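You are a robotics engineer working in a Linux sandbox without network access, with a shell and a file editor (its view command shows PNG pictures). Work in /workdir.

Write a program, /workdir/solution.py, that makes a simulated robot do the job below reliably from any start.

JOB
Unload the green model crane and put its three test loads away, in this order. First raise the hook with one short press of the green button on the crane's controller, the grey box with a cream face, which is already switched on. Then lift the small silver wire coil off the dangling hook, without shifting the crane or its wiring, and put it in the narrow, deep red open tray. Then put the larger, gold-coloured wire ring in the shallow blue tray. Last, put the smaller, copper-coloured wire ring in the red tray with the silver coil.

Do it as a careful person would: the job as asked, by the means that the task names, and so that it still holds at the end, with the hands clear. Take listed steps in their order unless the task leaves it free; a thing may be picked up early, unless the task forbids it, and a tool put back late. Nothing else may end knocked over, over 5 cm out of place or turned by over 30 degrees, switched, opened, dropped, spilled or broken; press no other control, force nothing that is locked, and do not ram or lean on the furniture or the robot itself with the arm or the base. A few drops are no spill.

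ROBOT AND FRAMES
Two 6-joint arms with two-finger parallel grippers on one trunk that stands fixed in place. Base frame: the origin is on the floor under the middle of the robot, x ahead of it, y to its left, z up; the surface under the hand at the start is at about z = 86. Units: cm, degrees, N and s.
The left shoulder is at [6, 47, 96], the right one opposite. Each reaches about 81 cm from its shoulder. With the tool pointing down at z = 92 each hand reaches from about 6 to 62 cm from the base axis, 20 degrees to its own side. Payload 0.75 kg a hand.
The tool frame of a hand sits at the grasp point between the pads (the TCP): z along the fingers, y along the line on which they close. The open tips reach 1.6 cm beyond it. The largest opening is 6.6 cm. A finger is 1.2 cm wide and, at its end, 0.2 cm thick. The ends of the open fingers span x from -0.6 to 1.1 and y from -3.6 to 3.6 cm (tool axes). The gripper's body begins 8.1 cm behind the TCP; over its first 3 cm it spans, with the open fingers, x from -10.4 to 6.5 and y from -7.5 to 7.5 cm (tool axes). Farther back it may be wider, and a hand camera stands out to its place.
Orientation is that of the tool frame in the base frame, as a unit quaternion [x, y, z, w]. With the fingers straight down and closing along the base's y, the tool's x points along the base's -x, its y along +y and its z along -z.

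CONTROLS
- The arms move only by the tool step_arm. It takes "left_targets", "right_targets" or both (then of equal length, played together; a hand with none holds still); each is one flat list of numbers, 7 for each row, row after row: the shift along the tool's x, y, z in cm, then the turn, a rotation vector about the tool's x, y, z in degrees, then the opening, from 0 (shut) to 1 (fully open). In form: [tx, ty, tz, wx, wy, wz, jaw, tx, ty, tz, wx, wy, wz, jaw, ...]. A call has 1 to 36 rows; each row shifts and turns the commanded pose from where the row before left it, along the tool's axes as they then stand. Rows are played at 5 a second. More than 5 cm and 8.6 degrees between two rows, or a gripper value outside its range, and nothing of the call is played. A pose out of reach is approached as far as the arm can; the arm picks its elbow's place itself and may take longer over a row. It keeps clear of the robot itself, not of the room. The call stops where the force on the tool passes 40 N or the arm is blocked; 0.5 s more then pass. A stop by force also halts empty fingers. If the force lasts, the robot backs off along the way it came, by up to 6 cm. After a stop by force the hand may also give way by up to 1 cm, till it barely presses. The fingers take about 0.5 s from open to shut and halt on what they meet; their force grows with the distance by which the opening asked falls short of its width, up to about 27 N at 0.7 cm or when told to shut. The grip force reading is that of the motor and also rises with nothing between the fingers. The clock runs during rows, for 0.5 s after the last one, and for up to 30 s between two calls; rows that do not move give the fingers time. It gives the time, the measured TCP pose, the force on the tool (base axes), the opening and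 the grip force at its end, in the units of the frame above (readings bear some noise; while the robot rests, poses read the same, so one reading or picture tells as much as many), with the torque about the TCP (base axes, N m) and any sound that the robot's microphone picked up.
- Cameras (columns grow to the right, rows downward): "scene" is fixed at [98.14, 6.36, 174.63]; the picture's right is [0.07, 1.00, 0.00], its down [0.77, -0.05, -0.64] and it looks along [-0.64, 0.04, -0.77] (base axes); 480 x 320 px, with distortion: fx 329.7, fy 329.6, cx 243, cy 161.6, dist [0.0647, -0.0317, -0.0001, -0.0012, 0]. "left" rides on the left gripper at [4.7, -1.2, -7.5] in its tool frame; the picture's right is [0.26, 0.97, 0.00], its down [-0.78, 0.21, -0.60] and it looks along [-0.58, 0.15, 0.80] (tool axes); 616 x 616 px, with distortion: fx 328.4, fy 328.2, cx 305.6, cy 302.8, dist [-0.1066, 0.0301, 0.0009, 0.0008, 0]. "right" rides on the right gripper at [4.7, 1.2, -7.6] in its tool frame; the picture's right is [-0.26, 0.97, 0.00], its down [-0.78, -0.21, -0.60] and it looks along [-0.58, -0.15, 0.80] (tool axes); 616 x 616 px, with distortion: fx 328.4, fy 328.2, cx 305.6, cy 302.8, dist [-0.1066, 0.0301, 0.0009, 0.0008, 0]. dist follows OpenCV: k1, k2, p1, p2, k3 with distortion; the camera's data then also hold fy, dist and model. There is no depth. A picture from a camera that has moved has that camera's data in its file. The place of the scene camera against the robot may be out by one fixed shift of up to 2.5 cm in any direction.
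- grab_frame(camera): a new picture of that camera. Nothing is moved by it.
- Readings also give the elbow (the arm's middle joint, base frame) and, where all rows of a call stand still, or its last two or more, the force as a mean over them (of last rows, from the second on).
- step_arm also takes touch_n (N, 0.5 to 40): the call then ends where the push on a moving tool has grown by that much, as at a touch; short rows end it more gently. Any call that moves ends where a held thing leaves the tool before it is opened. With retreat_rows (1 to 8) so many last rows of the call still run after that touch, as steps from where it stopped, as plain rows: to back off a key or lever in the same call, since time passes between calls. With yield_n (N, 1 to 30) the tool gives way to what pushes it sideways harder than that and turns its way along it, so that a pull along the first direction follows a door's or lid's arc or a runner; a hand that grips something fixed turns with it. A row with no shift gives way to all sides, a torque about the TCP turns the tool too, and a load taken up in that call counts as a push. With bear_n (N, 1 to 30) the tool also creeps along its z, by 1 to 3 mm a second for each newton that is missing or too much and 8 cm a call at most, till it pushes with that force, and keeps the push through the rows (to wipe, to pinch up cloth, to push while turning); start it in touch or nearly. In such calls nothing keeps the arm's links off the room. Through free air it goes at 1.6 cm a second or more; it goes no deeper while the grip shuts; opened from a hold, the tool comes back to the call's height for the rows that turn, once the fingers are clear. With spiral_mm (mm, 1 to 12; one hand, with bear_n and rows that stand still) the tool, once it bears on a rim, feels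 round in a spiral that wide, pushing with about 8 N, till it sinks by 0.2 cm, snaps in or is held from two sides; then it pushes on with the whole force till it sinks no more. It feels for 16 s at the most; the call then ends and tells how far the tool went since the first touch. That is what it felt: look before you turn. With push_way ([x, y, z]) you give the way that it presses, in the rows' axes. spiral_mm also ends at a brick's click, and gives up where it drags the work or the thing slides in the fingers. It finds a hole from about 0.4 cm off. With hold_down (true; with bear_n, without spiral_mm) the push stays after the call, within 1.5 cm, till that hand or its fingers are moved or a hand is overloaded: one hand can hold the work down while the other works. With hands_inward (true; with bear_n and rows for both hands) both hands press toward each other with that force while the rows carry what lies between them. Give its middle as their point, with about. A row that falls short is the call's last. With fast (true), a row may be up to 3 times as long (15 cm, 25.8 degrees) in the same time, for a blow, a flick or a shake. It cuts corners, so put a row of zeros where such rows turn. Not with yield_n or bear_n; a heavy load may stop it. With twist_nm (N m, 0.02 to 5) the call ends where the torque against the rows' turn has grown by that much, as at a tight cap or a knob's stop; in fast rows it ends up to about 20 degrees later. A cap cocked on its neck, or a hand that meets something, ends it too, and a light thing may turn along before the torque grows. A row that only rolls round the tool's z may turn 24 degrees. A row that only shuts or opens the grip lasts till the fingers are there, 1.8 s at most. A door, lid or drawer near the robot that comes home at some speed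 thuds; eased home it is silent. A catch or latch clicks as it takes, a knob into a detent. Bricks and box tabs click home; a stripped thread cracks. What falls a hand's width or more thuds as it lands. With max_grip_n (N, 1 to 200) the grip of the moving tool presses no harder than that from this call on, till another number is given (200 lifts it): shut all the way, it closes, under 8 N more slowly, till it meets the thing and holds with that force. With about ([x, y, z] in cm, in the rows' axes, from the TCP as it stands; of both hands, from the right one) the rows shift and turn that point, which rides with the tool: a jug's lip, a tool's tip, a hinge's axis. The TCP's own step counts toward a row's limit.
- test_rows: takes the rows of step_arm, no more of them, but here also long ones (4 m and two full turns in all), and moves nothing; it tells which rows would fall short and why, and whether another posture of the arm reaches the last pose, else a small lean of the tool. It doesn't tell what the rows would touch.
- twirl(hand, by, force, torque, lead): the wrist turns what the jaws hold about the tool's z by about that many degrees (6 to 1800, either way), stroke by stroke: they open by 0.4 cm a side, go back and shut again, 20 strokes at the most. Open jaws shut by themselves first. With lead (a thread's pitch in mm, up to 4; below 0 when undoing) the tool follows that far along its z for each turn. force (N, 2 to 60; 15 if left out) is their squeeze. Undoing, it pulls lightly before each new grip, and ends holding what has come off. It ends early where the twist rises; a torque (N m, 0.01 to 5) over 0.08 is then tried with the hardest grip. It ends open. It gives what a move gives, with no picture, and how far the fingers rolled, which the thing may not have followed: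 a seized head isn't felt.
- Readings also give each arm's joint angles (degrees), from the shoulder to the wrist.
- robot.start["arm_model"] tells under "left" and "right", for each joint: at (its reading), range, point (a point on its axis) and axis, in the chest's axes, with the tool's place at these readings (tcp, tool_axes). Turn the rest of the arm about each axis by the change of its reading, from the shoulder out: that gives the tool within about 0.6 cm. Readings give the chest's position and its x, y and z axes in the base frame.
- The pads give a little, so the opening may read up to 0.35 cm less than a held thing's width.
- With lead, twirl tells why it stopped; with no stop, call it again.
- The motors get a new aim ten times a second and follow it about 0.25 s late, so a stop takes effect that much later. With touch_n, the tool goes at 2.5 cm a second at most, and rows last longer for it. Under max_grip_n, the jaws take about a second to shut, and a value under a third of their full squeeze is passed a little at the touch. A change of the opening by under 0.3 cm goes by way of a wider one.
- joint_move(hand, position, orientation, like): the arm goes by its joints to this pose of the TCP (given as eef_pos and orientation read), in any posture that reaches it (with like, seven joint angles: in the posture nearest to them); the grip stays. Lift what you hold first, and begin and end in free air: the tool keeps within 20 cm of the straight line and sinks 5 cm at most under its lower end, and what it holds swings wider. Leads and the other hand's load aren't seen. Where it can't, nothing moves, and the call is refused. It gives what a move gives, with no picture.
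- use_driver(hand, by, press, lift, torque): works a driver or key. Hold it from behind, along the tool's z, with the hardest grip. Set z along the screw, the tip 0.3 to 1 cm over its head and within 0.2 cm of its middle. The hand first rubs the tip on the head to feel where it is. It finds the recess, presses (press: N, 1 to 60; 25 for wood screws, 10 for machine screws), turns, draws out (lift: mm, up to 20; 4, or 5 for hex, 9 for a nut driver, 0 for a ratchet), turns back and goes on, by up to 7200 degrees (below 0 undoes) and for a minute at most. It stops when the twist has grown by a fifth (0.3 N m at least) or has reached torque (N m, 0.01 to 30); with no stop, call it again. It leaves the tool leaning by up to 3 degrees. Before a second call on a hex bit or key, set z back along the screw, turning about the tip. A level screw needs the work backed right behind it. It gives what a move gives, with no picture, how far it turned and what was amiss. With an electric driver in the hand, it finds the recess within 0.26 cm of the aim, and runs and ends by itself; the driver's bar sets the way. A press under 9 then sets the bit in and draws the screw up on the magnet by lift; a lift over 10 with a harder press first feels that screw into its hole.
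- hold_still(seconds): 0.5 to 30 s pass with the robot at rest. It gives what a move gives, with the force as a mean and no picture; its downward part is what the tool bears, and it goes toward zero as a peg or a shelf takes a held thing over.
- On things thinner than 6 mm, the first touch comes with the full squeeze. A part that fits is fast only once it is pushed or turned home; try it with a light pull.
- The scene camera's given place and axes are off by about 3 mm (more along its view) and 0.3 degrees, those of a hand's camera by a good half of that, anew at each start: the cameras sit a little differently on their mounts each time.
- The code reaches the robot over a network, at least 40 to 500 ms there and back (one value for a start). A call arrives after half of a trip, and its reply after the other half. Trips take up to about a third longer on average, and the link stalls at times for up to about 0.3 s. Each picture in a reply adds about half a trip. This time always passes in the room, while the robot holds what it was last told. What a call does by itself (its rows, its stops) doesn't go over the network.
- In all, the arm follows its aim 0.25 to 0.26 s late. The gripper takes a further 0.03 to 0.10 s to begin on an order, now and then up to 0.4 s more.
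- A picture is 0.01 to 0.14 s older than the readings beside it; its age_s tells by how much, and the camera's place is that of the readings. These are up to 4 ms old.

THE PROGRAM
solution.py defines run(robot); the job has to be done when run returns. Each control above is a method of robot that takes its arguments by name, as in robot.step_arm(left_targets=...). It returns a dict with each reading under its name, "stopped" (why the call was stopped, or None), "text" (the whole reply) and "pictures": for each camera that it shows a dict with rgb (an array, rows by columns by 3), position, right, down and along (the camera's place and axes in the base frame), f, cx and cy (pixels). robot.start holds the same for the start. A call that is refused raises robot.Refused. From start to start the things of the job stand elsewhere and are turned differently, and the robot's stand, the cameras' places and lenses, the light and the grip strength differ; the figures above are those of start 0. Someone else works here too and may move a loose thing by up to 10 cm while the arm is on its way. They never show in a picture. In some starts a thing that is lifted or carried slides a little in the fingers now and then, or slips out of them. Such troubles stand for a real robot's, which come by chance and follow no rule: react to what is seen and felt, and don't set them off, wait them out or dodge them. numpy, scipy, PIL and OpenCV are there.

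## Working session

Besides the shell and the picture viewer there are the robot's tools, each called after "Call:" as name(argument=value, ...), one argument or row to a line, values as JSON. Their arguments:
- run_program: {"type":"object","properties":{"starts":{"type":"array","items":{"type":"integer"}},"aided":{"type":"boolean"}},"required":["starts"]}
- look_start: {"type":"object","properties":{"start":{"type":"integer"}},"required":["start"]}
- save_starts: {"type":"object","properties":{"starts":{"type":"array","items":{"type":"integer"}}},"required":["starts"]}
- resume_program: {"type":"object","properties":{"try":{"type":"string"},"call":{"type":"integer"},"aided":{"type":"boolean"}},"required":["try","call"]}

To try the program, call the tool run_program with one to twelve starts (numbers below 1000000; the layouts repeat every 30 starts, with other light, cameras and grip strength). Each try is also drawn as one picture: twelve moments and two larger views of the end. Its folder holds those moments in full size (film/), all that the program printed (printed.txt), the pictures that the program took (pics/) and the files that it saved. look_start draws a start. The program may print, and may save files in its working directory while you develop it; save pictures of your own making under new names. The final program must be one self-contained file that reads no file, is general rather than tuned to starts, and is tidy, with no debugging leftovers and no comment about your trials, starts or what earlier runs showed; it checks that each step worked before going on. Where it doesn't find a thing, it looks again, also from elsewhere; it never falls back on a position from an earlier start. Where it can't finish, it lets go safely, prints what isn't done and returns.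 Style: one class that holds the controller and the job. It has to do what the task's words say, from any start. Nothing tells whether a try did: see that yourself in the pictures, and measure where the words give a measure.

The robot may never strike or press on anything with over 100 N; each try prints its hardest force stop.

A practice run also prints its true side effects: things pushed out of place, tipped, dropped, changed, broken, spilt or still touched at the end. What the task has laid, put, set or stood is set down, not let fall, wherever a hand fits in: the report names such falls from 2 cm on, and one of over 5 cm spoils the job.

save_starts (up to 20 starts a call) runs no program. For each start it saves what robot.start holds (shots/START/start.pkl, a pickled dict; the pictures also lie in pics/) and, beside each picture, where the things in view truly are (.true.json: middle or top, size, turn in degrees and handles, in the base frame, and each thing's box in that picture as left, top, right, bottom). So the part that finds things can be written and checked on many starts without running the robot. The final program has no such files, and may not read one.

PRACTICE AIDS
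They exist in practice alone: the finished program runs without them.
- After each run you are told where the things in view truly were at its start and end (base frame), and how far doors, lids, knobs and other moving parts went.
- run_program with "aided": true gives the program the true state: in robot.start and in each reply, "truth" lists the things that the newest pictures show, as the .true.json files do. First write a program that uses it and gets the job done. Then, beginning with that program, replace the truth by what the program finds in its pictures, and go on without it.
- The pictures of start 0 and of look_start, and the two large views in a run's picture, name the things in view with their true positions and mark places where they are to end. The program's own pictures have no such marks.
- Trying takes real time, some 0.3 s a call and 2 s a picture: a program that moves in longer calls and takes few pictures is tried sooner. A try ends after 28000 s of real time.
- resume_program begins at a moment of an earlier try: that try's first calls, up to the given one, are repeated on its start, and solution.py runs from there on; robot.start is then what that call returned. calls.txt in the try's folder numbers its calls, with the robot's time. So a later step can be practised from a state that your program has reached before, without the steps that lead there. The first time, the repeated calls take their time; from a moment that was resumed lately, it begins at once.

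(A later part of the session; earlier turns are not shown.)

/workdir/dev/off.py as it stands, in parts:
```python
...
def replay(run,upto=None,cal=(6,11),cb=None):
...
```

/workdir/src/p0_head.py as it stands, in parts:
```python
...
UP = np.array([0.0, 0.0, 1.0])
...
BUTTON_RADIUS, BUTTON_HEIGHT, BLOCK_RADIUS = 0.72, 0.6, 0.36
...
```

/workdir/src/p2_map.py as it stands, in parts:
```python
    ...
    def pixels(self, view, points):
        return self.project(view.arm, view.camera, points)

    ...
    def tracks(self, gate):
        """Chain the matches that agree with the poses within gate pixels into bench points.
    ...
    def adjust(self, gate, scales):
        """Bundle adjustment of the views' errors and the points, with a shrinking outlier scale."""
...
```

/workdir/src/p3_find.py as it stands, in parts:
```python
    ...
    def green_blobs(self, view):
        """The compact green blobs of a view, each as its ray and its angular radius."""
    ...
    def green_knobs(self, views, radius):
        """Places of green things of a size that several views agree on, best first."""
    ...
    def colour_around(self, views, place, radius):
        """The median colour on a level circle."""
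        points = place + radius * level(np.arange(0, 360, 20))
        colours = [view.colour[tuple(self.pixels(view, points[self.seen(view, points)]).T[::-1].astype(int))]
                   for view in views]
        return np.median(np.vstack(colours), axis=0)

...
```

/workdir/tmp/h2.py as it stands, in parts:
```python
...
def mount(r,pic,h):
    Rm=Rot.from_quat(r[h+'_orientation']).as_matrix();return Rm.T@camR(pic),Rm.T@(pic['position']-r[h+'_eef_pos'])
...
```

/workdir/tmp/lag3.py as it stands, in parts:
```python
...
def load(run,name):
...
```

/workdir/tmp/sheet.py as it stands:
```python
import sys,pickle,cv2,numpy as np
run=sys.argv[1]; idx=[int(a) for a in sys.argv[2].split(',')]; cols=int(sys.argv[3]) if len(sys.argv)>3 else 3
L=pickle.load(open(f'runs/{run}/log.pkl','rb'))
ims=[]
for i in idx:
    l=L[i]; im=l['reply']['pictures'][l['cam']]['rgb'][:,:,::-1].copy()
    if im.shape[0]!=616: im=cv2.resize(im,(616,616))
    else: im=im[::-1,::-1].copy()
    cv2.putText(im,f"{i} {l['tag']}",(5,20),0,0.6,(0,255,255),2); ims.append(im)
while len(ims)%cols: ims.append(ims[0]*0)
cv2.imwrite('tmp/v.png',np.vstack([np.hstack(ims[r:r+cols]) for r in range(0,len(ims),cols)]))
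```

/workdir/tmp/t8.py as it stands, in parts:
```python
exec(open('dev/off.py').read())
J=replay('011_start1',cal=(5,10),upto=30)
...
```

Call:
run_program(
  starts=[34,43,59,54,42,47,41,46],
  aided=true,
)

```text
start 34: the program ran to its end; ended at 287 s after 129 calls; force stops 1, the hardest at 40 N; side effects: none; picture: runs/013_start34/film.png
truly, at the start (base frame, cm): hook up button middle [54.2, 15.0, 90.3], slid to -0.0 (shut 0.0, open 0.3); small red tray middle [52.3, -7.3, 87.0], turned -82.0 degrees; brass wire coil middle [42.7, -22.0, 86.2], turned -90.0 degrees; blue load tray middle [31.3, -6.7, 86.4], turned 0.0 degrees; blue shop towel middle [37.3, 61.3, 86.1]; crane controller plug middle [55.3, 69.0, 90.3], turned -90.0 degrees; crane controller cord middle [51.7, 50.1, 87.0]; steel rule middle [62.3, -16.7, 86.0], turned -77.0 degrees; connector box middle [60.2, -5.9, 88.0], turned -85.0 degrees; crane boom middle [67.0, -10.4, 95.2], turned to -0.0 degrees (shut 0.0, open 360.0); soldering iron rest middle [67.1, 54.0, 88.3], turned -90.0 degrees; model crane middle [66.4, -12.0, 89.8], turned -90.0 degrees; big flat screwdriver middle [68.0, -29.8, 87.5], turned 63.0 degrees; soldering iron middle [67.6, 54.0, 89.7], turned 180.0 degrees; slewing gear middle [66.2, -10.0, 88.1], turned to -0.0 degrees (shut 0.0, open 360.0); solder reel middle [73.0, 66.0, 87.4], turned -90.0 degrees
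truly, at the end (base frame, cm): hook up button middle [54.3, 15.1, 90.3], slid to -0.0 (shut 0.0, open 0.3); solder coil middle [52.1, -7.6, 86.6], turned -121.0 degrees; small red tray middle [52.3, -7.3, 87.0], turned -82.0 degrees; brass wire coil middle [31.1, -6.8, 86.6], turned -61.0 degrees; blue load tray middle [31.2, -6.7, 86.4], turned 0.0 degrees; crane controller cord middle [51.7, 50.2, 87.0]; blue shop towel middle [37.3, 61.3, 86.1]; swing left button middle [54.3, 22.5, 90.3], slid to -0.0 (shut 0.0, open 0.3); swing right button middle [54.3, 19.5, 90.3], slid to -0.0 (shut 0.0, open 0.3); crane power switch middle [58.0, 22.2, 90.3], turned to 12.0 degrees (shut -12.0, open 12.0); practice circuit board middle [61.8, 37.0, 86.5], turned -90.0 degrees; crane controller middle [55.9, 17.3, 88.0], turned -90.0 degrees; steel rule middle [62.3, -16.7, 86.0], turned -77.0 degrees; hoist line middle [62.3, -5.5, 98.3], slid to -2.03 (shut -4.4, open 6.9); hook down button middle [54.3, 12.1, 90.3], slid to -0.0 (shut 0.0, open 0.3); crane hook middle [62.3, -5.4, 95.8], turned to 4.3 degrees (shut -100.0, open 100.0)
truly, parts that move: hook up button slides from 0 (shut) to 3 (open) mm: -0 at the start, -0 to 1.6 on the way, -0 at the end; crane boom turns from 0 (shut) to 360 (open) degrees: -0 at the start, -0 to -0 on the way, -0 at the end; slewing gear turns from 0 (shut) to 360 (open) degrees: -0 at the start, -0 to -0 on the way, -0 at the end; swing left button slides from 0 (shut) to 3 (open) mm: -0 at the start, -0 to -0 on the way, -0 at the end; swing right button slides from 0 (shut) to 3 (open) mm: -0 at the start, -0 to -0 on the way, -0 at the end; crane power switch turns from -12 (shut) to 12 (open) degrees: 12 at the start, 12 to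 12 on the way, 12 at the end; hook down button slides from 0 (shut) to 3 (open) mm: -0 at the start, -0 to -0 on the way, -0 at the end; speed dial turns from -60 (shut) to 60 (open) degrees: -0 at the start, -0 to -0 on the way, -0 at the end
The press was cut short: stopped in row 4 (left hand): the force on the tool passed its limit at 40 N (the readings are from after the stop); the commanded pose is now the measured one

start 43: the program ran to its end; ended at 227 s after 124 calls; force stops 0; side effects: none; picture: runs/013_start43/film.png
truly, at the start (base frame, cm): hook up button middle [54.2, 10.0, 90.3], slid to -0.0 (shut 0.0, open 0.3); solder coil middle [62.3, -10.5, 91.7], turned -118.0 degrees; small red tray middle [53.1, -10.5, 87.0], turned 90.0 degrees; brass wire coil middle [42.7, -27.0, 86.2], turned -90.0 degrees; blue load tray middle [37.7, -21.7, 86.4], turned -63.0 degrees; copper wire coil middle [47.7, -17.0, 86.2], turned -90.0 degrees; blue shop towel middle [37.3, 56.3, 86.1]; crane controller plug middle [55.3, 64.0, 90.3], turned -90.0 degrees; crane controller cord middle [51.7, 45.1, 87.0]; hoist line middle [62.3, -10.5, 96.3], slid to 0.0 (shut -4.4, open 6.9); soldering iron rest middle [67.1, 49.0, 88.3], turned -90.0 degrees; crane hook middle [62.3, -10.5, 93.7], turned to -0.0 degrees (shut -100.0, open 100.0); soldering iron middle [67.6, 49.0, 89.7], turned 180.0 degrees; solder reel middle [73.0, 61.0, 87.4], turned -90.0 degrees; connector box middle [60.2, -10.9, 88.0], turned -85.0 degrees; control cable middle [56.7, -2.7, 86.3]
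truly, at the end (base frame, cm): hook up button middle [54.2, 10.0, 90.3], slid to -0.0 (shut 0.0, open 0.3); solder coil middle [52.8, -10.6, 86.6], turned -132.0 degrees; small red tray middle [53.1, -10.5, 87.0], turned 90.0 degrees; brass wire coil middle [37.8, -21.6, 86.6], turned -100.0 degrees; blue load tray middle [37.7, -21.7, 86.4], turned -63.0 degrees; crane controller cord middle [51.7, 45.1, 87.0]; hoist line middle [62.3, -10.4, 97.6], slid to -1.28 (shut -4.4, open 6.9); swing left button middle [54.2, 17.4, 90.3], slid to -0.0 (shut 0.0, open 0.3); crane hook middle [62.4, -10.4, 95.0], turned to 0.6 degrees (shut -100.0, open 100.0); connector box middle [60.2, -10.9, 88.0], turned -85.0 degrees; steel rule middle [62.3, -21.7, 86.0], turned -77.0 degrees; swing right button middle [54.2, 14.4, 90.3], slid to -0.0 (shut 0.0, open 0.3); practice circuit board middle [61.8, 32.0, 86.5], turned -90.0 degrees; crane power switch middle [57.9, 17.1, 90.3], turned to 12.0 degrees (shut -12.0, open 12.0); control cable middle [56.7, -2.7, 86.3]; crane boom middle [67.0, -15.4, 95.2], turned to -0.0 degrees (shut 0.0, open 360.0)
truly, parts that move: hook up button slides from 0 (shut) to 3 (open) mm: -0 at the start, -0 to -0 on the way, -0 at the end; hoist line slides from -44 (shut) to 69 (open) mm: 0 at the start, -12.8 to 0 on the way, -12.8 at the end; crane hook turns from -100 (shut) to 100 (open) degrees: -0 at the start, -0 to 0.6 on the way, 0.6 at the end; swing left button slides from 0 (shut) to 3 (open) mm: -0 at the start, -0 to -0 on the way, -0 at the end; swing right button slides from 0 (shut) to 3 (open) mm: -0 at the start, -0 to -0 on the way, -0 at the end; crane power switch turns from -12 (shut) to 12 (open) degrees: 12 at the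 start, 12 to 12 on the way, 12 at the end; hook down button slides from 0 (shut) to 3 (open) mm: -0 at the start, -0 to -0 on the way, -0 at the end; speed dial turns from -60 (shut) to 60 (open) degrees: -0 at the start, -0 to -0 on the way, -0 at the end

start 59: the program ran to its end; ended at 235 s after 123 calls; force stops 0; side effects: none; picture: runs/013_start59/film.png
truly, at the start (base frame, cm): hook up button middle [54.2, 15.0, 90.3], slid to -0.0 (shut 0.0, open 0.3); solder coil middle [62.3, -5.5, 91.7], turned -118.0 degrees; small red tray middle [52.4, -8.0, 87.0], turned 125.0 degrees; brass wire coil middle [42.7, -22.0, 86.2], turned -90.0 degrees; blue load tray middle [37.3, -13.3, 86.4], turned 83.0 degrees; copper wire coil middle [47.7, -12.0, 86.2], turned -90.0 degrees; blue shop towel middle [37.3, 61.3, 86.1]; crane controller plug middle [55.3, 69.0, 90.3], turned -90.0 degrees; crane controller cord middle [51.7, 50.1, 87.0]; soldering iron rest middle [67.1, 54.0, 88.3], turned -90.0 degrees; soldering iron middle [67.7, 54.0, 89.7], turned 180.0 degrees; crane hook middle [62.3, -5.5, 93.7], turned to -0.0 degrees (shut -100.0, open 100.0); solder reel middle [73.0, 66.0, 87.4], turned -90.0 degrees; connector box middle [60.2, -5.9, 88.0], turned -85.0 degrees; crane boom middle [67.0, -10.4, 95.2], turned to -0.0 degrees (shut 0.0, open 360.0); steel rule middle [62.3, -16.7, 86.0], turned -77.0 degrees
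truly, at the end (base frame, cm): hook up button middle [54.2, 15.0, 90.3], slid to -0.0 (shut 0.0, open 0.3); solder coil middle [52.0, -8.4, 86.6], turned -96.0 degrees; small red tray middle [52.4, -8.0, 87.0], turned 125.0 degrees; brass wire coil middle [37.3, -13.2, 86.6], turned -131.0 degrees; blue load tray middle [37.3, -13.3, 86.4], turned 83.0 degrees; copper wire coil middle [52.8, -7.7, 86.8], turned 159.0 degrees; crane controller cord middle [51.7, 50.1, 87.0]; blue shop towel middle [37.3, 61.3, 86.1]; swing left button middle [54.2, 22.4, 90.3], slid to -0.0 (shut 0.0, open 0.3); swing right button middle [54.2, 19.4, 90.3], slid to -0.0 (shut 0.0, open 0.3); crane power switch middle [57.9, 22.1, 90.3], turned to 12.0 degrees (shut -12.0, open 12.0); practice circuit board middle [61.8, 37.0, 86.5], turned -90.0 degrees; steel rule middle [62.3, -16.7, 86.0], turned -77.0 degrees; hoist line middle [62.3, -5.4, 99.6], slid to -0.47 (shut -1.5, open 2.4); crane controller middle [55.8, 17.2, 88.0], turned -90.0 degrees; hoist line middle [62.3, -5.4, 98.6], slid to -0.95 (shut -3.0, open 4.6)
truly, parts that move: hook up button slides from 0 (shut) to 3 (open) mm: -0 at the start, -0 to -0 on the way, -0 at the end; crane hook turns from -100 (shut) to 100 (open) degrees: -0 at the start, -0 to 1 on the way, 0.6 at the end; crane boom turns from 0 (shut) to 360 (open) degrees: -0 at the start, -0 to -0 on the way, -0 at the end; swing left button slides from 0 (shut) to 3 (open) mm: -0 at the start, -0 to -0 on the way, -0 at the end; swing right button slides from 0 (shut) to 3 (open) mm: -0 at the start, -0 to -0 on the way, -0 at the end; crane power switch turns from -12 (shut) to 12 (open) degrees: 12 at the start, 12 to 12 on the way, 12 at the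 end; hook down button slides from 0 (shut) to 3 (open) mm: -0 at the start, -0 to -0 on the way, -0 at the end; speed dial turns from -60 (shut) to 60 (open) degrees: -0 at the start, -0 to -0 on the way, -0 at the end

start 54: the program ran to its end; ended at 321 s after 137 calls; force stops 0; side effects: none; picture: runs/013_start54/film.png
truly, at the start (base frame, cm): hook up button middle [49.2, 20.0, 90.3], slid to -0.0 (shut 0.0, open 0.3); solder coil middle [57.3, -0.5, 91.7], turned -118.0 degrees; small red tray middle [31.6, 14.1, 87.0], turned 134.0 degrees; brass wire coil middle [37.7, -17.0, 86.2], turned -90.0 degrees; blue load tray middle [35.9, -12.8, 86.4], turned -175.0 degrees; copper wire coil middle [42.7, -7.0, 86.2], turned -90.0 degrees; hook down button middle [49.2, 17.0, 90.3], slid to -0.0 (shut 0.0, open 0.3); swing right button middle [49.2, 24.4, 90.3], slid to -0.0 (shut 0.0, open 0.3); speed dial middle [52.7, 17.5, 90.7], turned to -0.0 degrees (shut -60.0, open 60.0); swing left button middle [49.2, 27.4, 90.3], slid to -0.0 (shut 0.0, open 0.3); hoist line middle [57.3, -0.5, 96.3], slid to 0.0 (shut -4.4, open 6.9); crane controller middle [50.8, 22.2, 88.0], turned -90.0 degrees; control cable middle [51.7, 7.3, 86.3]; crane hook middle [57.3, -0.5, 93.7], turned to -0.0 degrees (shut -100.0, open 100.0); connector box middle [55.2, -0.9, 88.0], turned -85.0 degrees; crane power switch middle [52.9, 27.1, 90.3], turned to 12.0 degrees (shut -12.0, open 12.0)
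truly, at the end (base frame, cm): hook up button middle [49.2, 20.0, 90.3], slid to -0.0 (shut 0.0, open 0.3); solder coil middle [31.9, 14.1, 86.6], turned -166.0 degrees; small red tray middle [31.6, 14.1, 87.0], turned 134.0 degrees; brass wire coil middle [36.1, -12.7, 86.6], turned -60.0 degrees; blue load tray middle [35.9, -12.8, 86.4], turned -175.0 degrees; copper wire coil middle [32.3, 14.6, 86.9], turned -10.0 degrees; swing left button middle [49.2, 27.4, 90.3], slid to -0.0 (shut 0.0, open 0.3); swing right button middle [49.2, 24.4, 90.3], slid to -0.0 (shut 0.0, open 0.3); crane controller middle [50.8, 22.2, 88.0], turned -90.0 degrees; hook down button middle [49.2, 17.0, 90.3], slid to -0.0 (shut 0.0, open 0.3); speed dial middle [52.7, 17.5, 90.7], turned to -0.0 degrees (shut -60.0, open 60.0); cell tester middle [51.5, -44.5, 87.1], turned -90.0 degrees; steel rule middle [57.3, -11.7, 86.0], turned -77.0 degrees; big flat screwdriver middle [63.0, -24.8, 87.5], turned 63.0 degrees; hoist line middle [57.3, -0.4, 99.6], slid to -0.49 (shut -1.5, open 2.4); hoist line middle [57.3, -0.4, 98.7], slid to -0.98 (shut -3.0, open 4.6)
truly, parts that move: hook up button slides from 0 (shut) to 3 (open) mm: -0 at the start, -0 to -0 on the way, -0 at the end; hook down button slides from 0 (shut) to 3 (open) mm: -0 at the start, -0 to -0 on the way, -0 at the end; swing right button slides from 0 (shut) to 3 (open) mm: -0 at the start, -0 to -0 on the way, -0 at the end; speed dial turns from -60 (shut) to 60 (open) degrees: -0 at the start, -0 to -0 on the way, -0 at the end; swing left button slides from 0 (shut) to 3 (open) mm: -0 at the start, -0 to -0 on the way, -0 at the end; hoist line slides from -44 (shut) to 69 (open) mm: 0 at the start, -14.6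 to 0 on the way, -14.6 at the end; crane hook turns from -100 (shut) to 100 (open) degrees: -0 at the start, -0.2 to -0 on the way, -0.2 at the end; crane power switch turns from -12 (shut) to 12 (open) degrees: 12 at the start, 12 to 12 on the way, 12 at the end
Looking again: stopped in row 11 (right hand): the held thing left the tool; the commanded pose is now the measured one

start 42: the program ran to its end; ended at 271 s after 134 calls; force stops 0; side effects: none; picture: runs/013_start42/film.png
truly, at the start (base frame, cm): hook up button middle [49.2, 15.0, 90.3], slid to -0.0 (shut 0.0, open 0.3); solder coil middle [57.3, -5.5, 91.7], turned -118.0 degrees; small red tray middle [30.5, 10.0, 87.0], turned 86.0 degrees; brass wire coil middle [37.7, -22.0, 86.2], turned -90.0 degrees; blue load tray middle [30.0, 1.8, 86.4], turned -130.0 degrees; copper wire coil middle [42.7, -12.0, 86.2], turned -90.0 degrees; blue shop towel middle [32.3, 61.3, 86.1]; crane controller plug middle [50.3, 69.0, 90.3], turned -90.0 degrees; crane controller cord middle [46.7, 50.1, 87.0]; hoist line middle [57.3, -5.5, 96.3], slid to 0.0 (shut -4.4, open 6.9); crane hook middle [57.3, -5.5, 93.7], turned to -0.0 degrees (shut -100.0, open 100.0); connector box middle [55.2, -5.9, 88.0], turned -85.0 degrees; crane boom middle [62.0, -10.4, 95.2], turned to -0.0 degrees (shut 0.0, open 360.0); steel rule middle [57.3, -16.7, 86.0], turned -77.0 degrees; soldering iron rest middle [62.1, 54.0, 88.3], turned -90.0 degrees; solder reel middle [68.0, 66.0, 87.4], turned -90.0 degrees
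truly, at the end (base frame, cm): hook up button middle [49.2, 15.0, 90.3], slid to -0.0 (shut 0.0, open 0.3); solder coil middle [31.4, 10.0, 86.6], turned -131.0 degrees; small red tray middle [30.6, 9.9, 87.0], turned 87.0 degrees; brass wire coil middle [29.8, 1.6, 86.6], turned -24.0 degrees; blue load tray middle [29.9, 1.9, 86.4], turned -130.0 degrees; crane controller cord middle [46.7, 50.1, 87.0]; swing left button middle [49.2, 22.4, 90.3], slid to -0.0 (shut 0.0, open 0.3); blue shop towel middle [32.3, 61.3, 86.1]; swing right button middle [49.2, 19.4, 90.3], slid to -0.0 (shut 0.0, open 0.3); crane power switch middle [52.9, 22.1, 90.3], turned to 12.0 degrees (shut -12.0, open 12.0); hoist line middle [57.3, -5.4, 99.6], slid to -0.48 (shut -1.5, open 2.4); steel rule middle [57.3, -16.7, 86.0], turned -77.0 degrees; hoist line middle [57.3, -5.4, 98.6], slid to -0.97 (shut -3.0, open 4.6); hoist line middle [57.3, -5.4, 97.8], slid to -1.45 (shut -4.4, open 6.9); crane hook middle [57.4, -5.4, 95.2], turned to -0.7 degrees (shut -100.0, open 100.0); connector box middle [55.2, -5.9, 88.0], turned -85.0 degrees
truly, parts that move: hook up button slides from 0 (shut) to 3 (open) mm: -0 at the start, -0 to -0 on the way, -0 at the end; hoist line slides from -44 (shut) to 69 (open) mm: 0 at the start, -14.5 to 0 on the way, -14.5 at the end; crane hook turns from -100 (shut) to 100 (open) degrees: -0 at the start, -0.7 to -0 on the way, -0.7 at the end; crane boom turns from 0 (shut) to 360 (open) degrees: -0 at the start, -0 to -0 on the way, -0 at the end; swing left button slides from 0 (shut) to 3 (open) mm: -0 at the start, -0 to -0 on the way, -0 at the end; swing right button slides from 0 (shut) to 3 (open) mm: -0 at the start, -0 to -0 on the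 way, -0 at the end; crane power switch turns from -12 (shut) to 12 (open) degrees: 12 at the start, 12 to 12 on the way, 12 at the end; hook down button slides from 0 (shut) to 3 (open) mm: -0 at the start, -0 to -0 on the way, -0 at the end

start 47: the program ran to its end; ended at 245 s after 130 calls; force stops 0; side effects: none; picture: runs/013_start47/film.png
truly, at the start (base frame, cm): hook up button middle [54.2, 15.0, 90.3], slid to -0.0 (shut 0.0, open 0.3); solder coil middle [62.3, -5.5, 91.7], turned -118.0 degrees; small red tray middle [49.5, 1.6, 87.0], turned 174.0 degrees; brass wire coil middle [42.7, -22.0, 86.2], turned -90.0 degrees; blue load tray middle [49.5, -19.0, 86.4], turned 130.0 degrees; copper wire coil middle [47.7, -12.0, 86.2], turned -90.0 degrees; blue shop towel middle [37.3, 61.3, 86.1]; crane controller plug middle [55.3, 69.0, 90.3], turned -90.0 degrees; crane controller cord middle [51.7, 50.1, 87.0]; hoist line middle [62.3, -5.5, 96.3], slid to 0.0 (shut -4.4, open 6.9); crane hook middle [62.3, -5.5, 93.7], turned to -0.0 degrees (shut -100.0, open 100.0); connector box middle [60.2, -5.9, 88.0], turned -85.0 degrees; steel rule middle [62.3, -16.7, 86.0], turned -77.0 degrees; control cable middle [56.7, 2.3, 86.3]; crane boom middle [67.0, -10.4, 95.2], turned to -0.0 degrees (shut 0.0, open 360.0); soldering iron rest middle [67.1, 54.0, 88.3], turned -90.0 degrees
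truly, at the end (base frame, cm): hook up button middle [54.2, 15.0, 90.3], slid to -0.0 (shut 0.0, open 0.3); solder coil middle [49.7, 1.0, 86.6], turned -156.0 degrees; small red tray middle [49.5, 1.6, 87.0], turned 174.0 degrees; brass wire coil middle [49.2, -19.0, 86.6], turned -90.0 degrees; blue load tray middle [49.5, -19.0, 86.4], turned 130.0 degrees; copper wire coil middle [49.6, 2.0, 86.8], turned -43.0 degrees; crane controller cord middle [51.7, 50.1, 87.0]; blue shop towel middle [37.3, 61.3, 86.1]; swing left button middle [54.2, 22.4, 90.3], slid to -0.0 (shut 0.0, open 0.3); swing right button middle [54.2, 19.4, 90.3], slid to -0.0 (shut 0.0, open 0.3); crane power switch middle [57.9, 22.1, 90.3], turned to 12.0 degrees (shut -12.0, open 12.0); steel rule middle [62.3, -16.7, 86.0], turned -77.0 degrees; hoist line middle [62.4, -5.5, 99.6], slid to -0.46 (shut -1.5, open 2.4); hoist line middle [62.4, -5.5, 98.6], slid to -0.93 (shut -3.0, open 4.6); hoist line middle [62.4, -5.5, 97.7], slid to -1.39 (shut -4.4, open 6.9); practice circuit board middle [61.8, 37.0, 86.5], turned -90.0 degrees
truly, parts that move: hook up button slides from 0 (shut) to 3 (open) mm: -0 at the start, -0 to -0 on the way, -0 at the end; hoist line slides from -44 (shut) to 69 (open) mm: 0 at the start, -13.9 to 0 on the way, -13.9 at the end; crane hook turns from -100 (shut) to 100 (open) degrees: -0 at the start, -0.2 to 0.9 on the way, 0.9 at the end; crane boom turns from 0 (shut) to 360 (open) degrees: -0 at the start, -0 to -0 on the way, -0 at the end; swing left button slides from 0 (shut) to 3 (open) mm: -0 at the start, -0 to -0 on the way, -0 at the end; swing right button slides from 0 (shut) to 3 (open) mm: -0 at the start, -0 to -0 on the way, -0 at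 the end; crane power switch turns from -12 (shut) to 12 (open) degrees: 12 at the start, 12 to 12 on the way, 12 at the end; hook down button slides from 0 (shut) to 3 (open) mm: -0 at the start, -0 to -0 on the way, -0 at the end

start 41: the program ran to its end; ended at 260 s after 128 calls; force stops 0; side effects: none; picture: runs/013_start41/film.png
truly, at the start (base frame, cm): hook up button middle [54.2, 15.0, 90.3], slid to -0.0 (shut 0.0, open 0.3); solder coil middle [62.3, -5.5, 91.7], turned -118.0 degrees; small red tray middle [47.0, 2.0, 87.0], turned -86.0 degrees; brass wire coil middle [42.7, -22.0, 86.2], turned -90.0 degrees; blue load tray middle [38.9, -16.8, 86.4], turned 152.0 degrees; copper wire coil middle [47.7, -12.0, 86.2], turned -90.0 degrees; blue shop towel middle [37.3, 61.3, 86.1]; crane controller plug middle [55.3, 69.0, 90.3], turned -90.0 degrees; crane controller cord middle [51.7, 50.1, 87.0]; soldering iron rest middle [67.1, 54.0, 88.3], turned -90.0 degrees; soldering iron middle [67.7, 54.0, 89.7], turned 180.0 degrees; crane hook middle [62.3, -5.5, 93.7], turned to -0.0 degrees (shut -100.0, open 100.0); solder reel middle [73.0, 66.0, 87.4], turned -90.0 degrees; connector box middle [60.2, -5.9, 88.0], turned -85.0 degrees; control cable middle [56.7, 2.3, 86.3]; hook down button middle [54.2, 12.0, 90.3], slid to -0.0 (shut 0.0, open 0.3)
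truly, at the end (base frame, cm): hook up button middle [54.2, 15.0, 90.3], slid to -0.0 (shut 0.0, open 0.3); solder coil middle [46.7, 1.9, 86.6], turned -128.0 degrees; small red tray middle [47.0, 2.0, 87.0], turned -86.0 degrees; brass wire coil middle [39.0, -17.0, 86.6], turned 18.0 degrees; blue load tray middle [38.9, -16.8, 86.4], turned 152.0 degrees; copper wire coil middle [47.3, 2.2, 86.9], turned -63.0 degrees; crane controller cord middle [51.7, 50.1, 87.0]; blue shop towel middle [37.3, 61.3, 86.1]; swing left button middle [54.2, 22.4, 90.3], slid to -0.0 (shut 0.0, open 0.3); swing right button middle [54.2, 19.4, 90.3], slid to -0.0 (shut 0.0, open 0.3); crane power switch middle [57.9, 22.1, 90.3], turned to 12.0 degrees (shut -12.0, open 12.0); practice circuit board middle [61.8, 37.0, 86.5], turned -90.0 degrees; steel rule middle [62.3, -16.7, 86.0], turned -77.0 degrees; hoist line middle [62.3, -5.4, 97.7], slid to -1.42 (shut -4.4, open 6.9); crane controller middle [55.8, 17.2, 88.0], turned -90.0 degrees; crane hook middle [62.4, -5.5, 95.1], turned to -7.5 degrees (shut -100.0, open 100.0)
truly, parts that move: hook up button slides from 0 (shut) to 3 (open) mm: -0 at the start, -0 to -0 on the way, -0 at the end; crane hook turns from -100 (shut) to 100 (open) degrees: -0 at the start, -7.5 to 2.4 on the way, -7.5 at the end; hook down button slides from 0 (shut) to 3 (open) mm: -0 at the start, -0 to -0 on the way, -0 at the end; swing left button slides from 0 (shut) to 3 (open) mm: -0 at the start, -0 to -0 on the way, -0 at the end; swing right button slides from 0 (shut) to 3 (open) mm: -0 at the start, -0 to -0 on the way, -0 at the end; crane power switch turns from -12 (shut) to 12 (open) degrees: 12 at the start, 12 to 12 on the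 way, 12 at the end; speed dial turns from -60 (shut) to 60 (open) degrees: -0 at the start, -0 to -0 on the way, -0 at the end; hoist line slides from -44 (shut) to 69 (open) mm: 0 at the start, -14.2 to 0 on the way, -14.2 at the end

start 46: the program ran to its end; ended at 169 s after 76 calls; force stops 0; side effects: none; picture: runs/013_start46/film.png
truly, at the start (base frame, cm): hook up button middle [49.2, 20.0, 90.3], slid to -0.0 (shut 0.0, open 0.3); solder coil middle [57.3, -0.5, 91.7], turned -118.0 degrees; small red tray middle [41.2, 0.8, 87.0], turned 129.0 degrees; brass wire coil middle [37.7, -17.0, 86.2], turned -90.0 degrees; blue load tray middle [30.2, 3.2, 86.4], turned -31.0 degrees; copper wire coil middle [42.7, -7.0, 86.2], turned -90.0 degrees; blue shop towel middle [32.3, 66.3, 86.1]; crane controller plug middle [50.3, 74.0, 90.3], turned -90.0 degrees; crane controller cord middle [46.7, 55.1, 87.0]; hoist line middle [57.3, -0.5, 96.3], slid to 0.0 (shut -4.4, open 6.9); crane hook middle [57.3, -0.5, 93.7], turned to -0.0 degrees (shut -100.0, open 100.0); connector box middle [55.2, -0.9, 88.0], turned -85.0 degrees; soldering iron rest middle [62.1, 59.0, 88.3], turned -90.0 degrees; control cable middle [51.7, 7.3, 86.3]; crane boom middle [62.0, -5.4, 95.2], turned to -0.0 degrees (shut 0.0, open 360.0); soldering iron middle [62.6, 59.0, 89.7], turned 180.0 degrees
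truly, at the end (base frame, cm): hook up button middle [49.2, 20.0, 90.3], slid to -0.0 (shut 0.0, open 0.3); small red tray middle [41.2, 0.8, 87.0], turned 129.0 degrees; brass wire coil middle [37.7, -17.0, 86.2], turned -90.0 degrees; blue load tray middle [30.2, 3.2, 86.4], turned -31.0 degrees; copper wire coil middle [42.7, -7.0, 86.2], turned -90.0 degrees; swing left button middle [49.2, 27.4, 90.3], slid to -0.0 (shut 0.0, open 0.3); swing right button middle [49.2, 24.4, 90.3], slid to -0.0 (shut 0.0, open 0.3); crane power switch middle [52.9, 27.1, 90.3], turned to 12.0 degrees (shut -12.0, open 12.0); crane controller cord middle [46.7, 55.1, 87.0]; crane controller middle [50.8, 22.2, 88.0], turned -90.0 degrees; hook down button middle [49.2, 17.0, 90.3], slid to -0.0 (shut 0.0, open 0.3); practice circuit board middle [56.8, 42.0, 86.5], turned -90.0 degrees; speed dial middle [52.7, 17.5, 90.7], turned to -0.0 degrees (shut -60.0, open 60.0); cell tester middle [51.5, -44.5, 87.1], turned -90.0 degrees; steel rule middle [57.3, -11.7, 86.0], turned -77.0 degrees; blue shop towel middle [32.3, 66.3, 86.1]
truly, parts that move: hook up button slides from 0 (shut) to 3 (open) mm: -0 at the start, -0 to -0 on the way, -0 at the end; hoist line slides from -44 (shut) to 69 (open) mm: 0 at the start, 0 to 0 on the way, 0 at the end; crane hook turns from -100 (shut) to 100 (open) degrees: -0 at the start, -0 to -0 on the way, -0 at the end; crane boom turns from 0 (shut) to 360 (open) degrees: -0 at the start, -0 to -0 on the way, -0 at the end; swing left button slides from 0 (shut) to 3 (open) mm: -0 at the start, -0 to -0 on the way, -0 at the end; swing right button slides from 0 (shut) to 3 (open) mm: -0 at the start, -0 to -0 on the way, -0 at the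 end; crane power switch turns from -12 (shut) to 12 (open) degrees: 12 at the start, 12 to 12 on the way, 12 at the end; hook down button slides from 0 (shut) to 3 (open) mm: -0 at the start, -0 to -0 on the way, -0 at the end
Stopping: the green button is nowhere to be seen. Not done: raise the hook; put the silver load in the red tray; put the gold load in the blue tray; put the copper load in the red tray
```

```bash
cd /workdir; grep -v "grip" runs/013_start54/notes.txt | cut -c1-150; for s in 34 43 59 54 42 47 41; do grep -h "pinch\|rise\|hook \[" runs/013_start$s/notes.txt | sed 's/np.float64//g' | cut -c1-110 | tr '\n' '|'; echo; done; python tmp/sheet.py 013_start46 6,7,8,9,10,13 3
```

```text
71 15 hook [57.    0.07 93.77] 153.35 [np.float64(-0.012308166355086499), np.float64(0.5709045893006792)]
99 20 rise 1.46
99 20 PRINT Done: raise the hook
124 23 pinch [-0.04  0.    1.51]
131 24 unhook [ 0.   -0.   -0.04]
140 24 release 0.23 [31.18 14.45 88.73] [  36.45   14.02 -105.23]
147 25 tray [ 31.24  14.44 224.47] [ 31.35  14.23 224.54]
153 25 release at [-0.02  0.01  0.06]
167 27 located red [31.3  14.17 43.78]
167 27 in tray silver 1.37 -1.35
167 27 PRINT Done: put the silver load in the red tray
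174 28 located gold [ 38.15 -16.84 180.  ]
183 29 pick gold [ 38.15 -16.84 180.  ] [ 38.07 -16.68 180.  ] 4.0
192 29 touch [ 0.09  0.07 -0.05]
199 29 release 0.8 [ 35.84 -11.99  88.46] [-0. -0. 36.]
202 29 PRINT Looking again: stopped in row 11 (right hand): the held thing left the tool; the commanded pose is now the measured one
204 29 lost [ 37.55 -15.78  90.93] 0.03
212 30 located blue [ 35.9  -12.51   5.91]
212 30 in tray gold 0.0 None
217 31 located gold [ 42.09 -18.43  10.  ]
223 32 pick gold [ 42.09 -18.43  10.  ] [ 42.09 -18.51  10.  ] 4.0
229 32 touch [ 0.03 -0.01 -0.03]
235 32 release 0.85 [ 36.02 -12.22  88.16] [-0. -0. 18.]
238 33 tray [ 35.9  -12.51   5.91] [ 35.86 -12.63   5.89]
244 33 release at [ 0.06 -0.03  0.03]
256 35 located blue [ 35.88 -12.58   5.95]
256 35 in tray gold 2.07 -2.46
256 35 PRINT Done: put the gold load in the blue tray
262 36 located copper [ 42.93  -6.7  180.  ]
268 37 pick copper [ 42.93  -6.7  180.  ] [ 42.93  -6.7  180.  ] 3.6
279 37 touch [-0.18 -0.04 -0.04]
285 37 release 0.32 [31.49 14.25 89.38] [ 18.87 -22.08  52.89]
292 38 tray [31.3  14.17 43.78] [31.33 14.3  44.28]
301 38 release at [-0.04 -0.05  0.07]
313 40 located red [31.31 14.17 43.95]
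313 40 in tray copper 1.56 -1.31
313 40 PRINT Done: put the copper load in the red tray
69 15 hook [62.17 -4.13 93.75] 155.16 [(0.0007739139777271989), (0.4881088677195811)]|99 20 rise 2.05|127 23 pinch [0.38 0.   1.66]|134 24 unhook [-0.05 -0.07 -0.07]|
55 15 hook [62.43 -9.99 93.79] 153.85 [(0.05008847818901627), (0.5008991401322841)]|78 20 rise 1.28|95 22 pinch [-0.02 -0.    1.48]|102 23 unhook [0.01 0.02 0.03]|
54 15 hook [62.31 -4.88 93.83] 153.99 [(0.024303166858229298), (0.4305175600473219)]|77 20 rise 1.43|95 22 pinch [0.03 0.   1.54]|102 23 unhook [-0.  0.  0.]|
71 15 hook [57.    0.07 93.77] 153.35 [(-0.012308166355086499), (0.5709045893006792)]|99 20 rise 1.46|124 23 pinch [-0.04  0.    1.51]|131 24 unhook [ 0.   -0.   -0.04]|
63 15 hook [57.2  -5.44 93.82] 152.99 [(2.012718206707148e-05), (0.3651064812659716)]|88 20 rise 1.44|110 23 pinch [0.06 0.   1.53]|117 24 unhook [0.04 0.05 0.04]|
56 15 hook [62.32 -5.45 93.79] 155.03 [(0.04751119150806454), (0.5911130109073944)]|80 20 rise 1.34|103 22 pinch [0.11 0.   1.56]|110 23 unhook [-0.03 -0.05  0.09]|
61 15 hook [62.08 -4.94 93.77] 154.2 [(0.0001334957658853797), (0.4272782478465236)]|88 20 rise 1.31|111 23 pinch [0.06 0.   1.53]|118 24 unhook [-0.01 -0.01 -0.  ]|
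```

View /workdir/tmp/v.png

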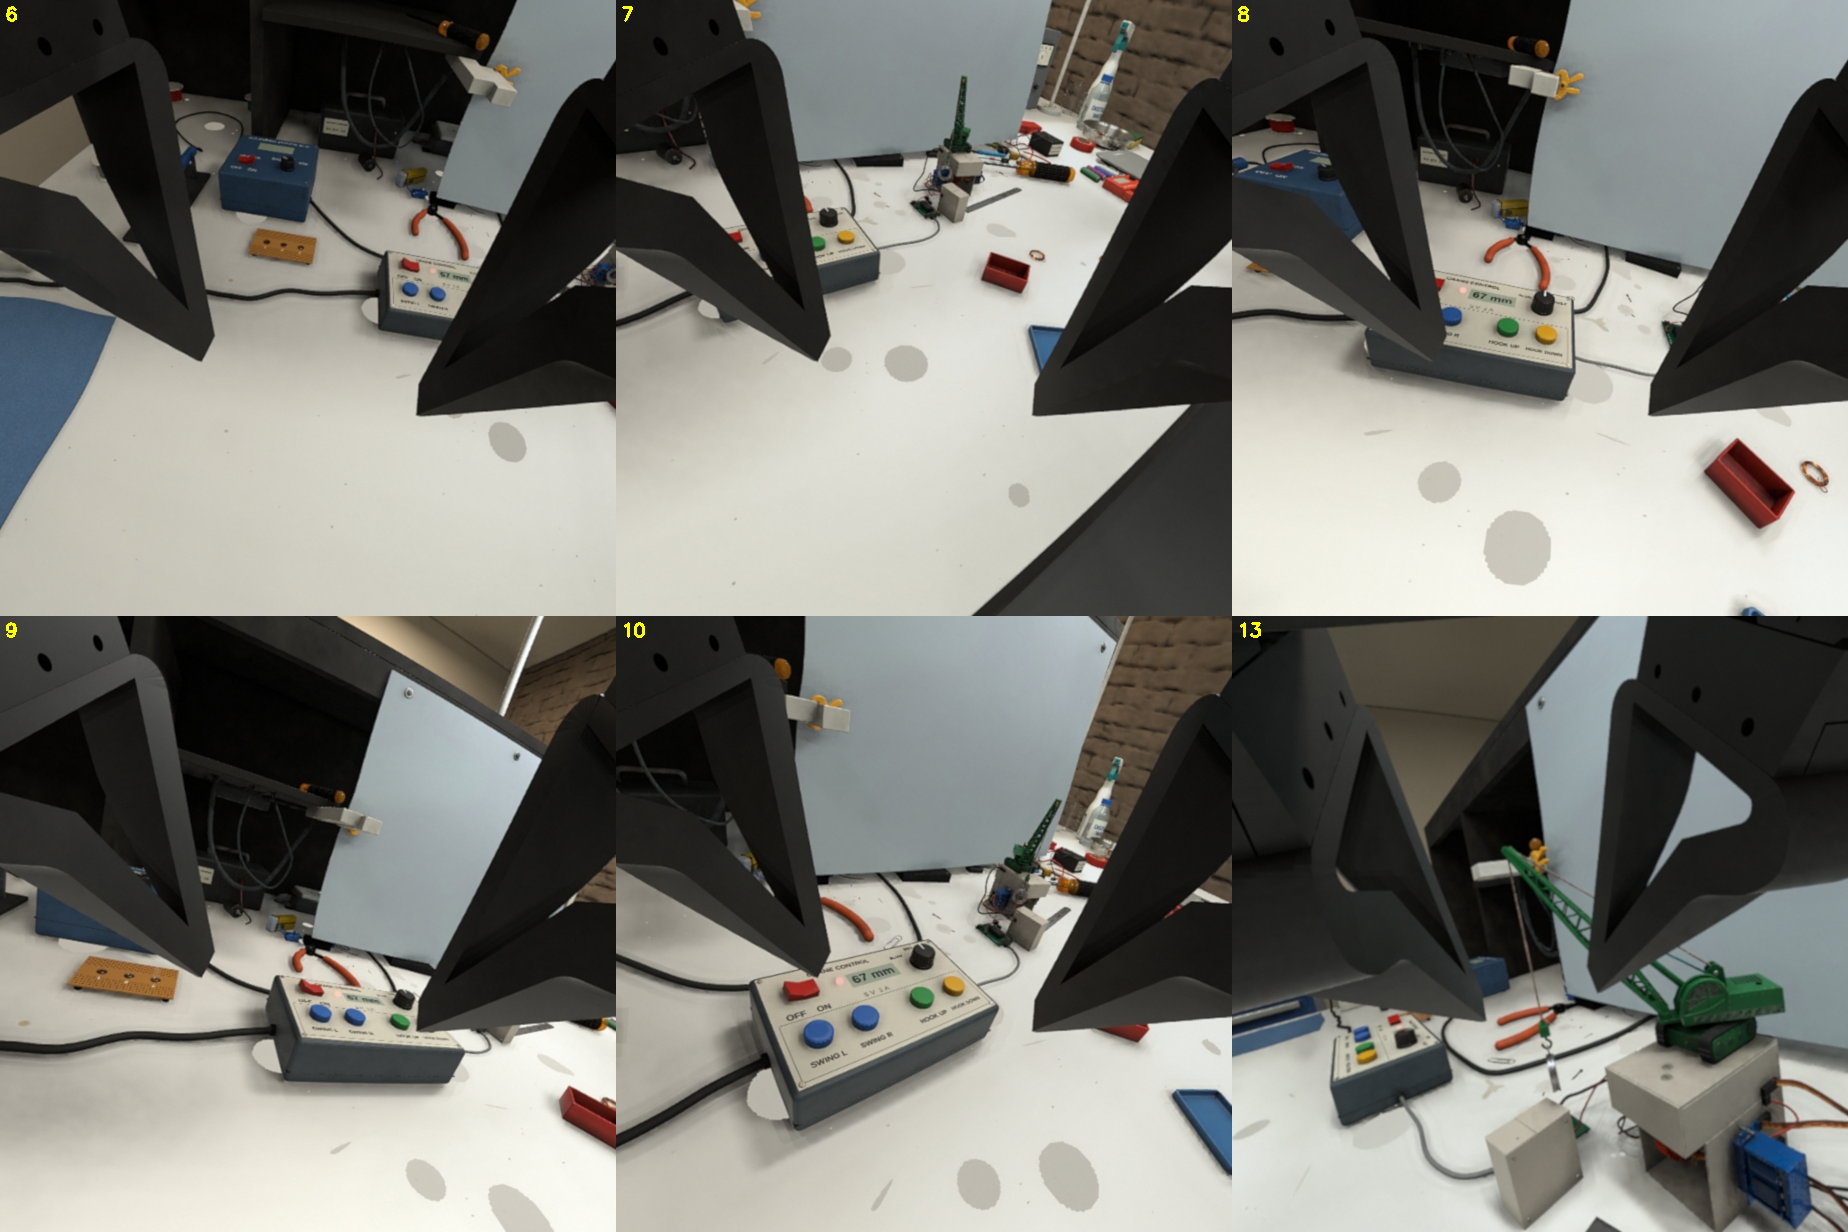

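```bash
cd /workdir; cat > tmp/t9.py <<'E'
exec(open('dev/off.py').read())
for run in sys.argv[1:]:
    J=replay(run,cal=(5,10),upto=11)
    ks=J.green_knobs(J.views,BUTTON_RADIUS)
    seen=[]
    for p in ks:
        if any(np.linalg.norm(p-s)<1 for s in seen): continue
        seen.append(p)
        print(run,p,J.colour_around(J.views,p-UP*.3,1.4),J.colour_around(J.views,p,0.3))
E
python tmp/t9.py 013_start46 013_start34 013_start43 013_start59 013_start54 013_start42 013_start47 013_start41 012_start3 012_start8
```

```text
013_start34 [54.   16.26 90.3 ] [0.88 0.84 0.77] [0.31 0.66 0.37]
013_start34 [62.   -0.91 86.19] [0.49 0.45 0.42] [0.16 0.3  0.23]
013_start43 [53.96 10.32 90.47] [0.79 0.76 0.7 ] [0.25 0.57 0.31]
013_start59 [53.89 15.53 90.29] [0.82 0.81 0.76] [0.25 0.6  0.33]
013_start59 [61.56 -1.89 85.95] [0.48 0.46 0.43] [0.14 0.27 0.22]
013_start54 [48.71 20.55 90.51] [0.74 0.73 0.66] [0.25 0.55 0.31]
013_start42 [49.03 15.09 90.38] [0.83 0.82 0.76] [0.27 0.6  0.32]
013_start42 [55.96 -2.38 86.32] [0.52 0.49 0.46] [0.16 0.28 0.22]
013_start47 [53.73 15.07 90.35] [0.75 0.73 0.68] [0.24 0.54 0.3 ]
013_start47 [60.96 -2.22 86.32] [0.61 0.54 0.5 ] [0.16 0.28 0.22]
013_start41 [53.55 15.18 90.14] [0.82 0.81 0.75] [0.28 0.6  0.36]
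013_start41 [60.95 -1.96 86.36] [0.57 0.55 0.52] [0.19 0.32 0.27]
012_start3 [49.07 10.26 90.36] [0.76 0.76 0.69] [0.24 0.59 0.31]
012_start3 [56.43 -7.11 86.21] [0.59 0.57 0.54] [0.17 0.31 0.25]
012_start8 [54.28  9.98 90.47] [0.77 0.75 0.69] [0.25 0.56 0.29]
012_start8 [61.62 -7.44 86.12] [0.52 0.49 0.45] [0.16 0.26 0.19]
```

```bash
cd /workdir; cat > tmp/t9.py <<'E'
exec(open('dev/off.py').read())
J=replay('013_start46',cal=(5,10),upto=24)
L=pickle.load(open('runs/013_start46/log.pkl','rb'))
b=np.array([49.2,20,90.4])
for v in J.all:
    bl=J.green_blobs(v); d=b-v.camera[0]; D=np.linalg.norm(d)
    best=min(bl,key=lambda x:-x[0]@d,default=None)
    px=J.pixels(v,b)
    print(v.number,v.arm.name,v.error.round(1),len(v.spots),len(bl),J.seen(v,b[None]),None if best is None else ((best[0]*D-d).round(2),round(best[1]*D,2)))
print(J.right.mount[0],J.left.mount[0])
E
python tmp/t9.py; cat runs/013_start46/notes.txt | head -3
```

```text
0 right [ 0.3 -0.2  0.   0.4 -0.9 -3.9] 477 1 [False] (array([ 16.04, -64.57,  -7.13]), np.float64(1.14))
1 right [ 0.3 -0.1  0.   0.5 -0.9 -3.9] 514 2 [False] (array([ 10.98, -15.86,  -6.29]), np.float64(0.46))
2 right [ 0.3 -0.1  0.   0.7 -0.7 -3.8] 523 3 [ True] (array([ 0.59, -0.48, -0.01]), np.float64(0.64))
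3 right [ 0.3 -0.1  0.   1.7 -0.8 -3.4] 410 3 [False] (array([  7.72, -18.02,  -3.96]), np.float64(0.59))
4 right [ 0.3 -0.2  0.   0.8 -0.8 -3.8] 478 2 [False] (array([ 11.64, -14.98,  -7.34]), np.float64(0.45))
5 right [ 0.3 -0.4  0.1  1.2  0.1 -3.6] 498 1 [False] (array([ 17.63, -10.89,  -1.27]), np.float64(0.37))
6 left [ 0.2  1.1  1.6  0.7  1.1 -0.9] 594 0 [False] None
7 left [ 0.8  1.5  1.7  0.5  0.6 -1.2] 598 5 [ True] (array([-1.4 , -9.22,  4.75]), np.float64(0.42))
8 left [ 1.   1.1  1.4  0.8  0.2 -0.7] 614 2 [ True] (array([2.22, 0.46, 2.56]), np.float64(0.71))
9 left [ 0.2  1.   0.6  1.6  0.7 -1.8] 615 1 [ True] (array([-1.04,  0.13, -1.64]), np.float64(0.65))
10 left [ 0.7  2.   0.9  0.6  0.4 -1.7] 638 4 [ True] (array([ 0.88,  1.8 , -0.83]), np.float64(0.76))
11 right [ 0.2 -0.2  0.   3.  -0.3 -1.9] 749 7 [False] (array([ 10.68, -16.19,  -8.19]), np.float64(0.32))
12 right [ 0.1 -0.3  0.1  2.8  0.6 -2.2] 723 5 [False] (array([ 11.85, -13.3 , -10.07]), np.float64(0.31))
13 right [ 0.3 -0.6 -0.   1.1  1.8 -3.1] 721 6 [ True] (array([ 0.52, -0.03, -0.15]), np.float64(0.61))
14 right [-0.   1.1  0.1  2.   1.  -2.4] 702 3 [ True] (array([-0.06,  0.08,  0.23]), np.float64(0.76))
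15 right [ 0.3 -0.5  0.1  2.1  1.  -2.8] 711 3 [ True] (array([ 0.56, -0.1 , -0.15]), np.float64(0.8))
16 left [ 0.9  1.3  0.9  1.2  0.7 -0.4] 684 1 [ True] (array([1.18, 0.83, 0.88]), np.float64(0.8))
17 left [ 0.7  2.3  0.5  0.7  0.6 -1.2] 647 4 [ True] (array([ 0.89,  1.79, -0.86]), np.float64(0.82))
18 left [ 0.7  1.9  0.8  0.8  0.8 -1. ] 440 0 [ True] None
19 left [ 1.1  1.4  1.6  0.2  0.8 -0.8] 381 2 [False] (array([  1.84, -13.52,   4.28]), np.float64(0.58))
20 left [ 1.6  2.1  1.7  0.   0.6 -0.8] 331 2 [ True] (array([ -6.67, -23.93,  11.47]), np.float64(0.5))
21 left [ 1.7  1.6  1.8  0.2  0.1 -0.1] 123 4 [False] (array([  8.1 , -26.06,  11.18]), np.float64(0.25))
22 left [ 2.2  2.3  1.7 -0.1  0.  -0.7] 342 1 [False] (array([ -6.59, -41.04,  13.85]), np.float64(0.46))
23 left [ 2.3  1.6  1.8  0.2 -0.5  0.6] 370 4 [False] (array([  1.5 , -51.41,   6.37]), np.float64(0.68))
[ 4.7   1.08 -7.77] [ 4.62 -1.18 -7.43]
69 15 hook [57.48  0.53 93.79] 151.81 [np.float64(0.11450311575830836), np.float64(0.3761028907037838)]
153 33 fail Traceback (most recent call last):
  File "solution.py", line 1343, in run
```

```bash
cd /workdir; cat > tmp/t9.py <<'E'
exec(open('dev/off.py').read())
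def report(J,b):
    owner,point,spots,points=J.tracks(1.5)
    for k,v in enumerate(J.views):
        bl=J.green_blobs(v); d=b-v.camera[0]; D=np.linalg.norm(d)
        best=min(bl,key=lambda x:-x[0]@d,default=None)
        m=None if best is None else best[0]*D-d
        print(v.number,v.arm.name[0],v.error.round(1),(owner==k).sum(),m.round(2) if m is not None and np.linalg.norm(m)<5 else '', {o:len(x[0]) for (a,o),x in J.matches.items() if a==v.number} if v.arm.name=='left' else '')
def cb(J,i,v):
    if i>=6: print(i,v.error.round(1))
J=replay('013_start46',cal=(5,),upto=11,cb=cb)
b=np.array([49.2,20,90.4])
report(J,b)
for gate,sc in ((80,(50,40,30,20,12,8)),(20,(12,8,5,3,2)),(5,(3,2)),(1.5,(1,1))): J.adjust(gate,sc)
report(J,b)
E
python tmp/t9.py
```

```text
6 [-0.3  0.5  1.6  2.9  2.8  0. ]
7 [-0.2  1.6  2.5  3.   1.7 -1.1]
8 [ 1.5  0.2  2.5  4.4 -1.7 -0.5]
9 [ 0.2  0.2  1.2  3.3  1.2 -2.1]
10 [-0.6  1.8  1.2  1.4  0.7 -0.6]
0 r [ 0.   1.3  0.   0.2 -1.  -3.5] 36  
1 r [ 0.   1.4 -0.1  0.3 -1.  -3.5] 189  
2 r [-0.1  1.4 -0.1  0.5 -0.7 -3.5] 93 [-0.48  0.52  0.19] 
3 r [-0.1  1.5 -0.   1.5 -0.8 -2.9] 106  
4 r [-0.   1.4 -0.   0.5 -0.8 -3.4] 167  
5 r [ 0.   1.2  0.1  1.   0.1 -3.3] 88  
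6 l [-1.   0.6  1.5  1.3  1.2  0.3] 13  {3: 15, 4: 7, 2: 18, 1: 18, 0: 18, 5: 33}
7 l [-0.1  1.3  1.7  1.7 -0.  -0.1] 29  {6: 19, 3: 27, 0: 20, 4: 17, 2: 30, 1: 18, 5: 17}
8 l [ 0.2  1.1  1.6  2.2 -0.2  0.7] 21 [2.09 1.09 2.52] {7: 44, 6: 42, 3: 20, 4: 20, 2: 28, 0: 16, 1: 25, 5: 21}
9 l [-1.1  0.4  0.4  1.6  1.  -1.1] 10 [-2.   -0.6  -2.12] {7: 23, 6: 84, 8: 44, 3: 25, 4: 16, 2: 23, 0: 14, 1: 20, 5: 25}
10 l [-0.6  1.8  1.2  1.4  0.7 -0.6] 11 [-0.02  1.56 -1.18] {7: 50, 9: 31, 8: 35, 6: 36, 3: 21, 0: 16, 4: 7, 2: 25, 1: 21}
0 r [-0.  -0.4 -0.2  0.8 -1.2 -3.5] 37  
1 r [-0.  -0.3 -0.2  0.8 -1.2 -3.4] 187  
2 r [-0.1 -0.2 -0.1  1.  -1.  -3.4] 96 [ 0.18 -0.18 -0.05] 
3 r [-0.2 -0.2 -0.   2.  -1.  -2.9] 103  
4 r [-0.1 -0.3 -0.1  1.  -1.  -3.4] 170  
5 r [-0.  -0.4 -0.1  1.5 -0.2 -3.3] 89  
6 l [-0.2 -0.3 -0.1 -6.2  2.7  1.7] 73  {3: 15, 4: 7, 2: 18, 1: 18, 0: 18, 5: 33}
7 l [-0.4 -0.   0.1 -4.7  4.7  2.5] 56  {6: 19, 3: 27, 0: 20, 4: 17, 2: 30, 1: 18, 5: 17}
8 l [-0.1  0.5 -0.2 -4.5  4.6  3.1] 68 [ 0.08 -0.24  0.09] {7: 44, 6: 42, 3: 20, 4: 20, 2: 28, 0: 16, 1: 25, 5: 21}
9 l [ 0.6  0.4  0.3 -6.1  1.9  3.7] 71 [-0.05 -0.18  0.19] {7: 23, 6: 84, 8: 44, 3: 25, 4: 16, 2: 23, 0: 14, 1: 20, 5: 25}
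10 l [ 0.3  0.   0.4 -6.1  2.7  2.9] 58 [-0.02 -0.2   0.15] {7: 50, 9: 31, 8: 35, 6: 36, 3: 21, 0: 16, 4: 7, 2: 25, 1: 21}
```

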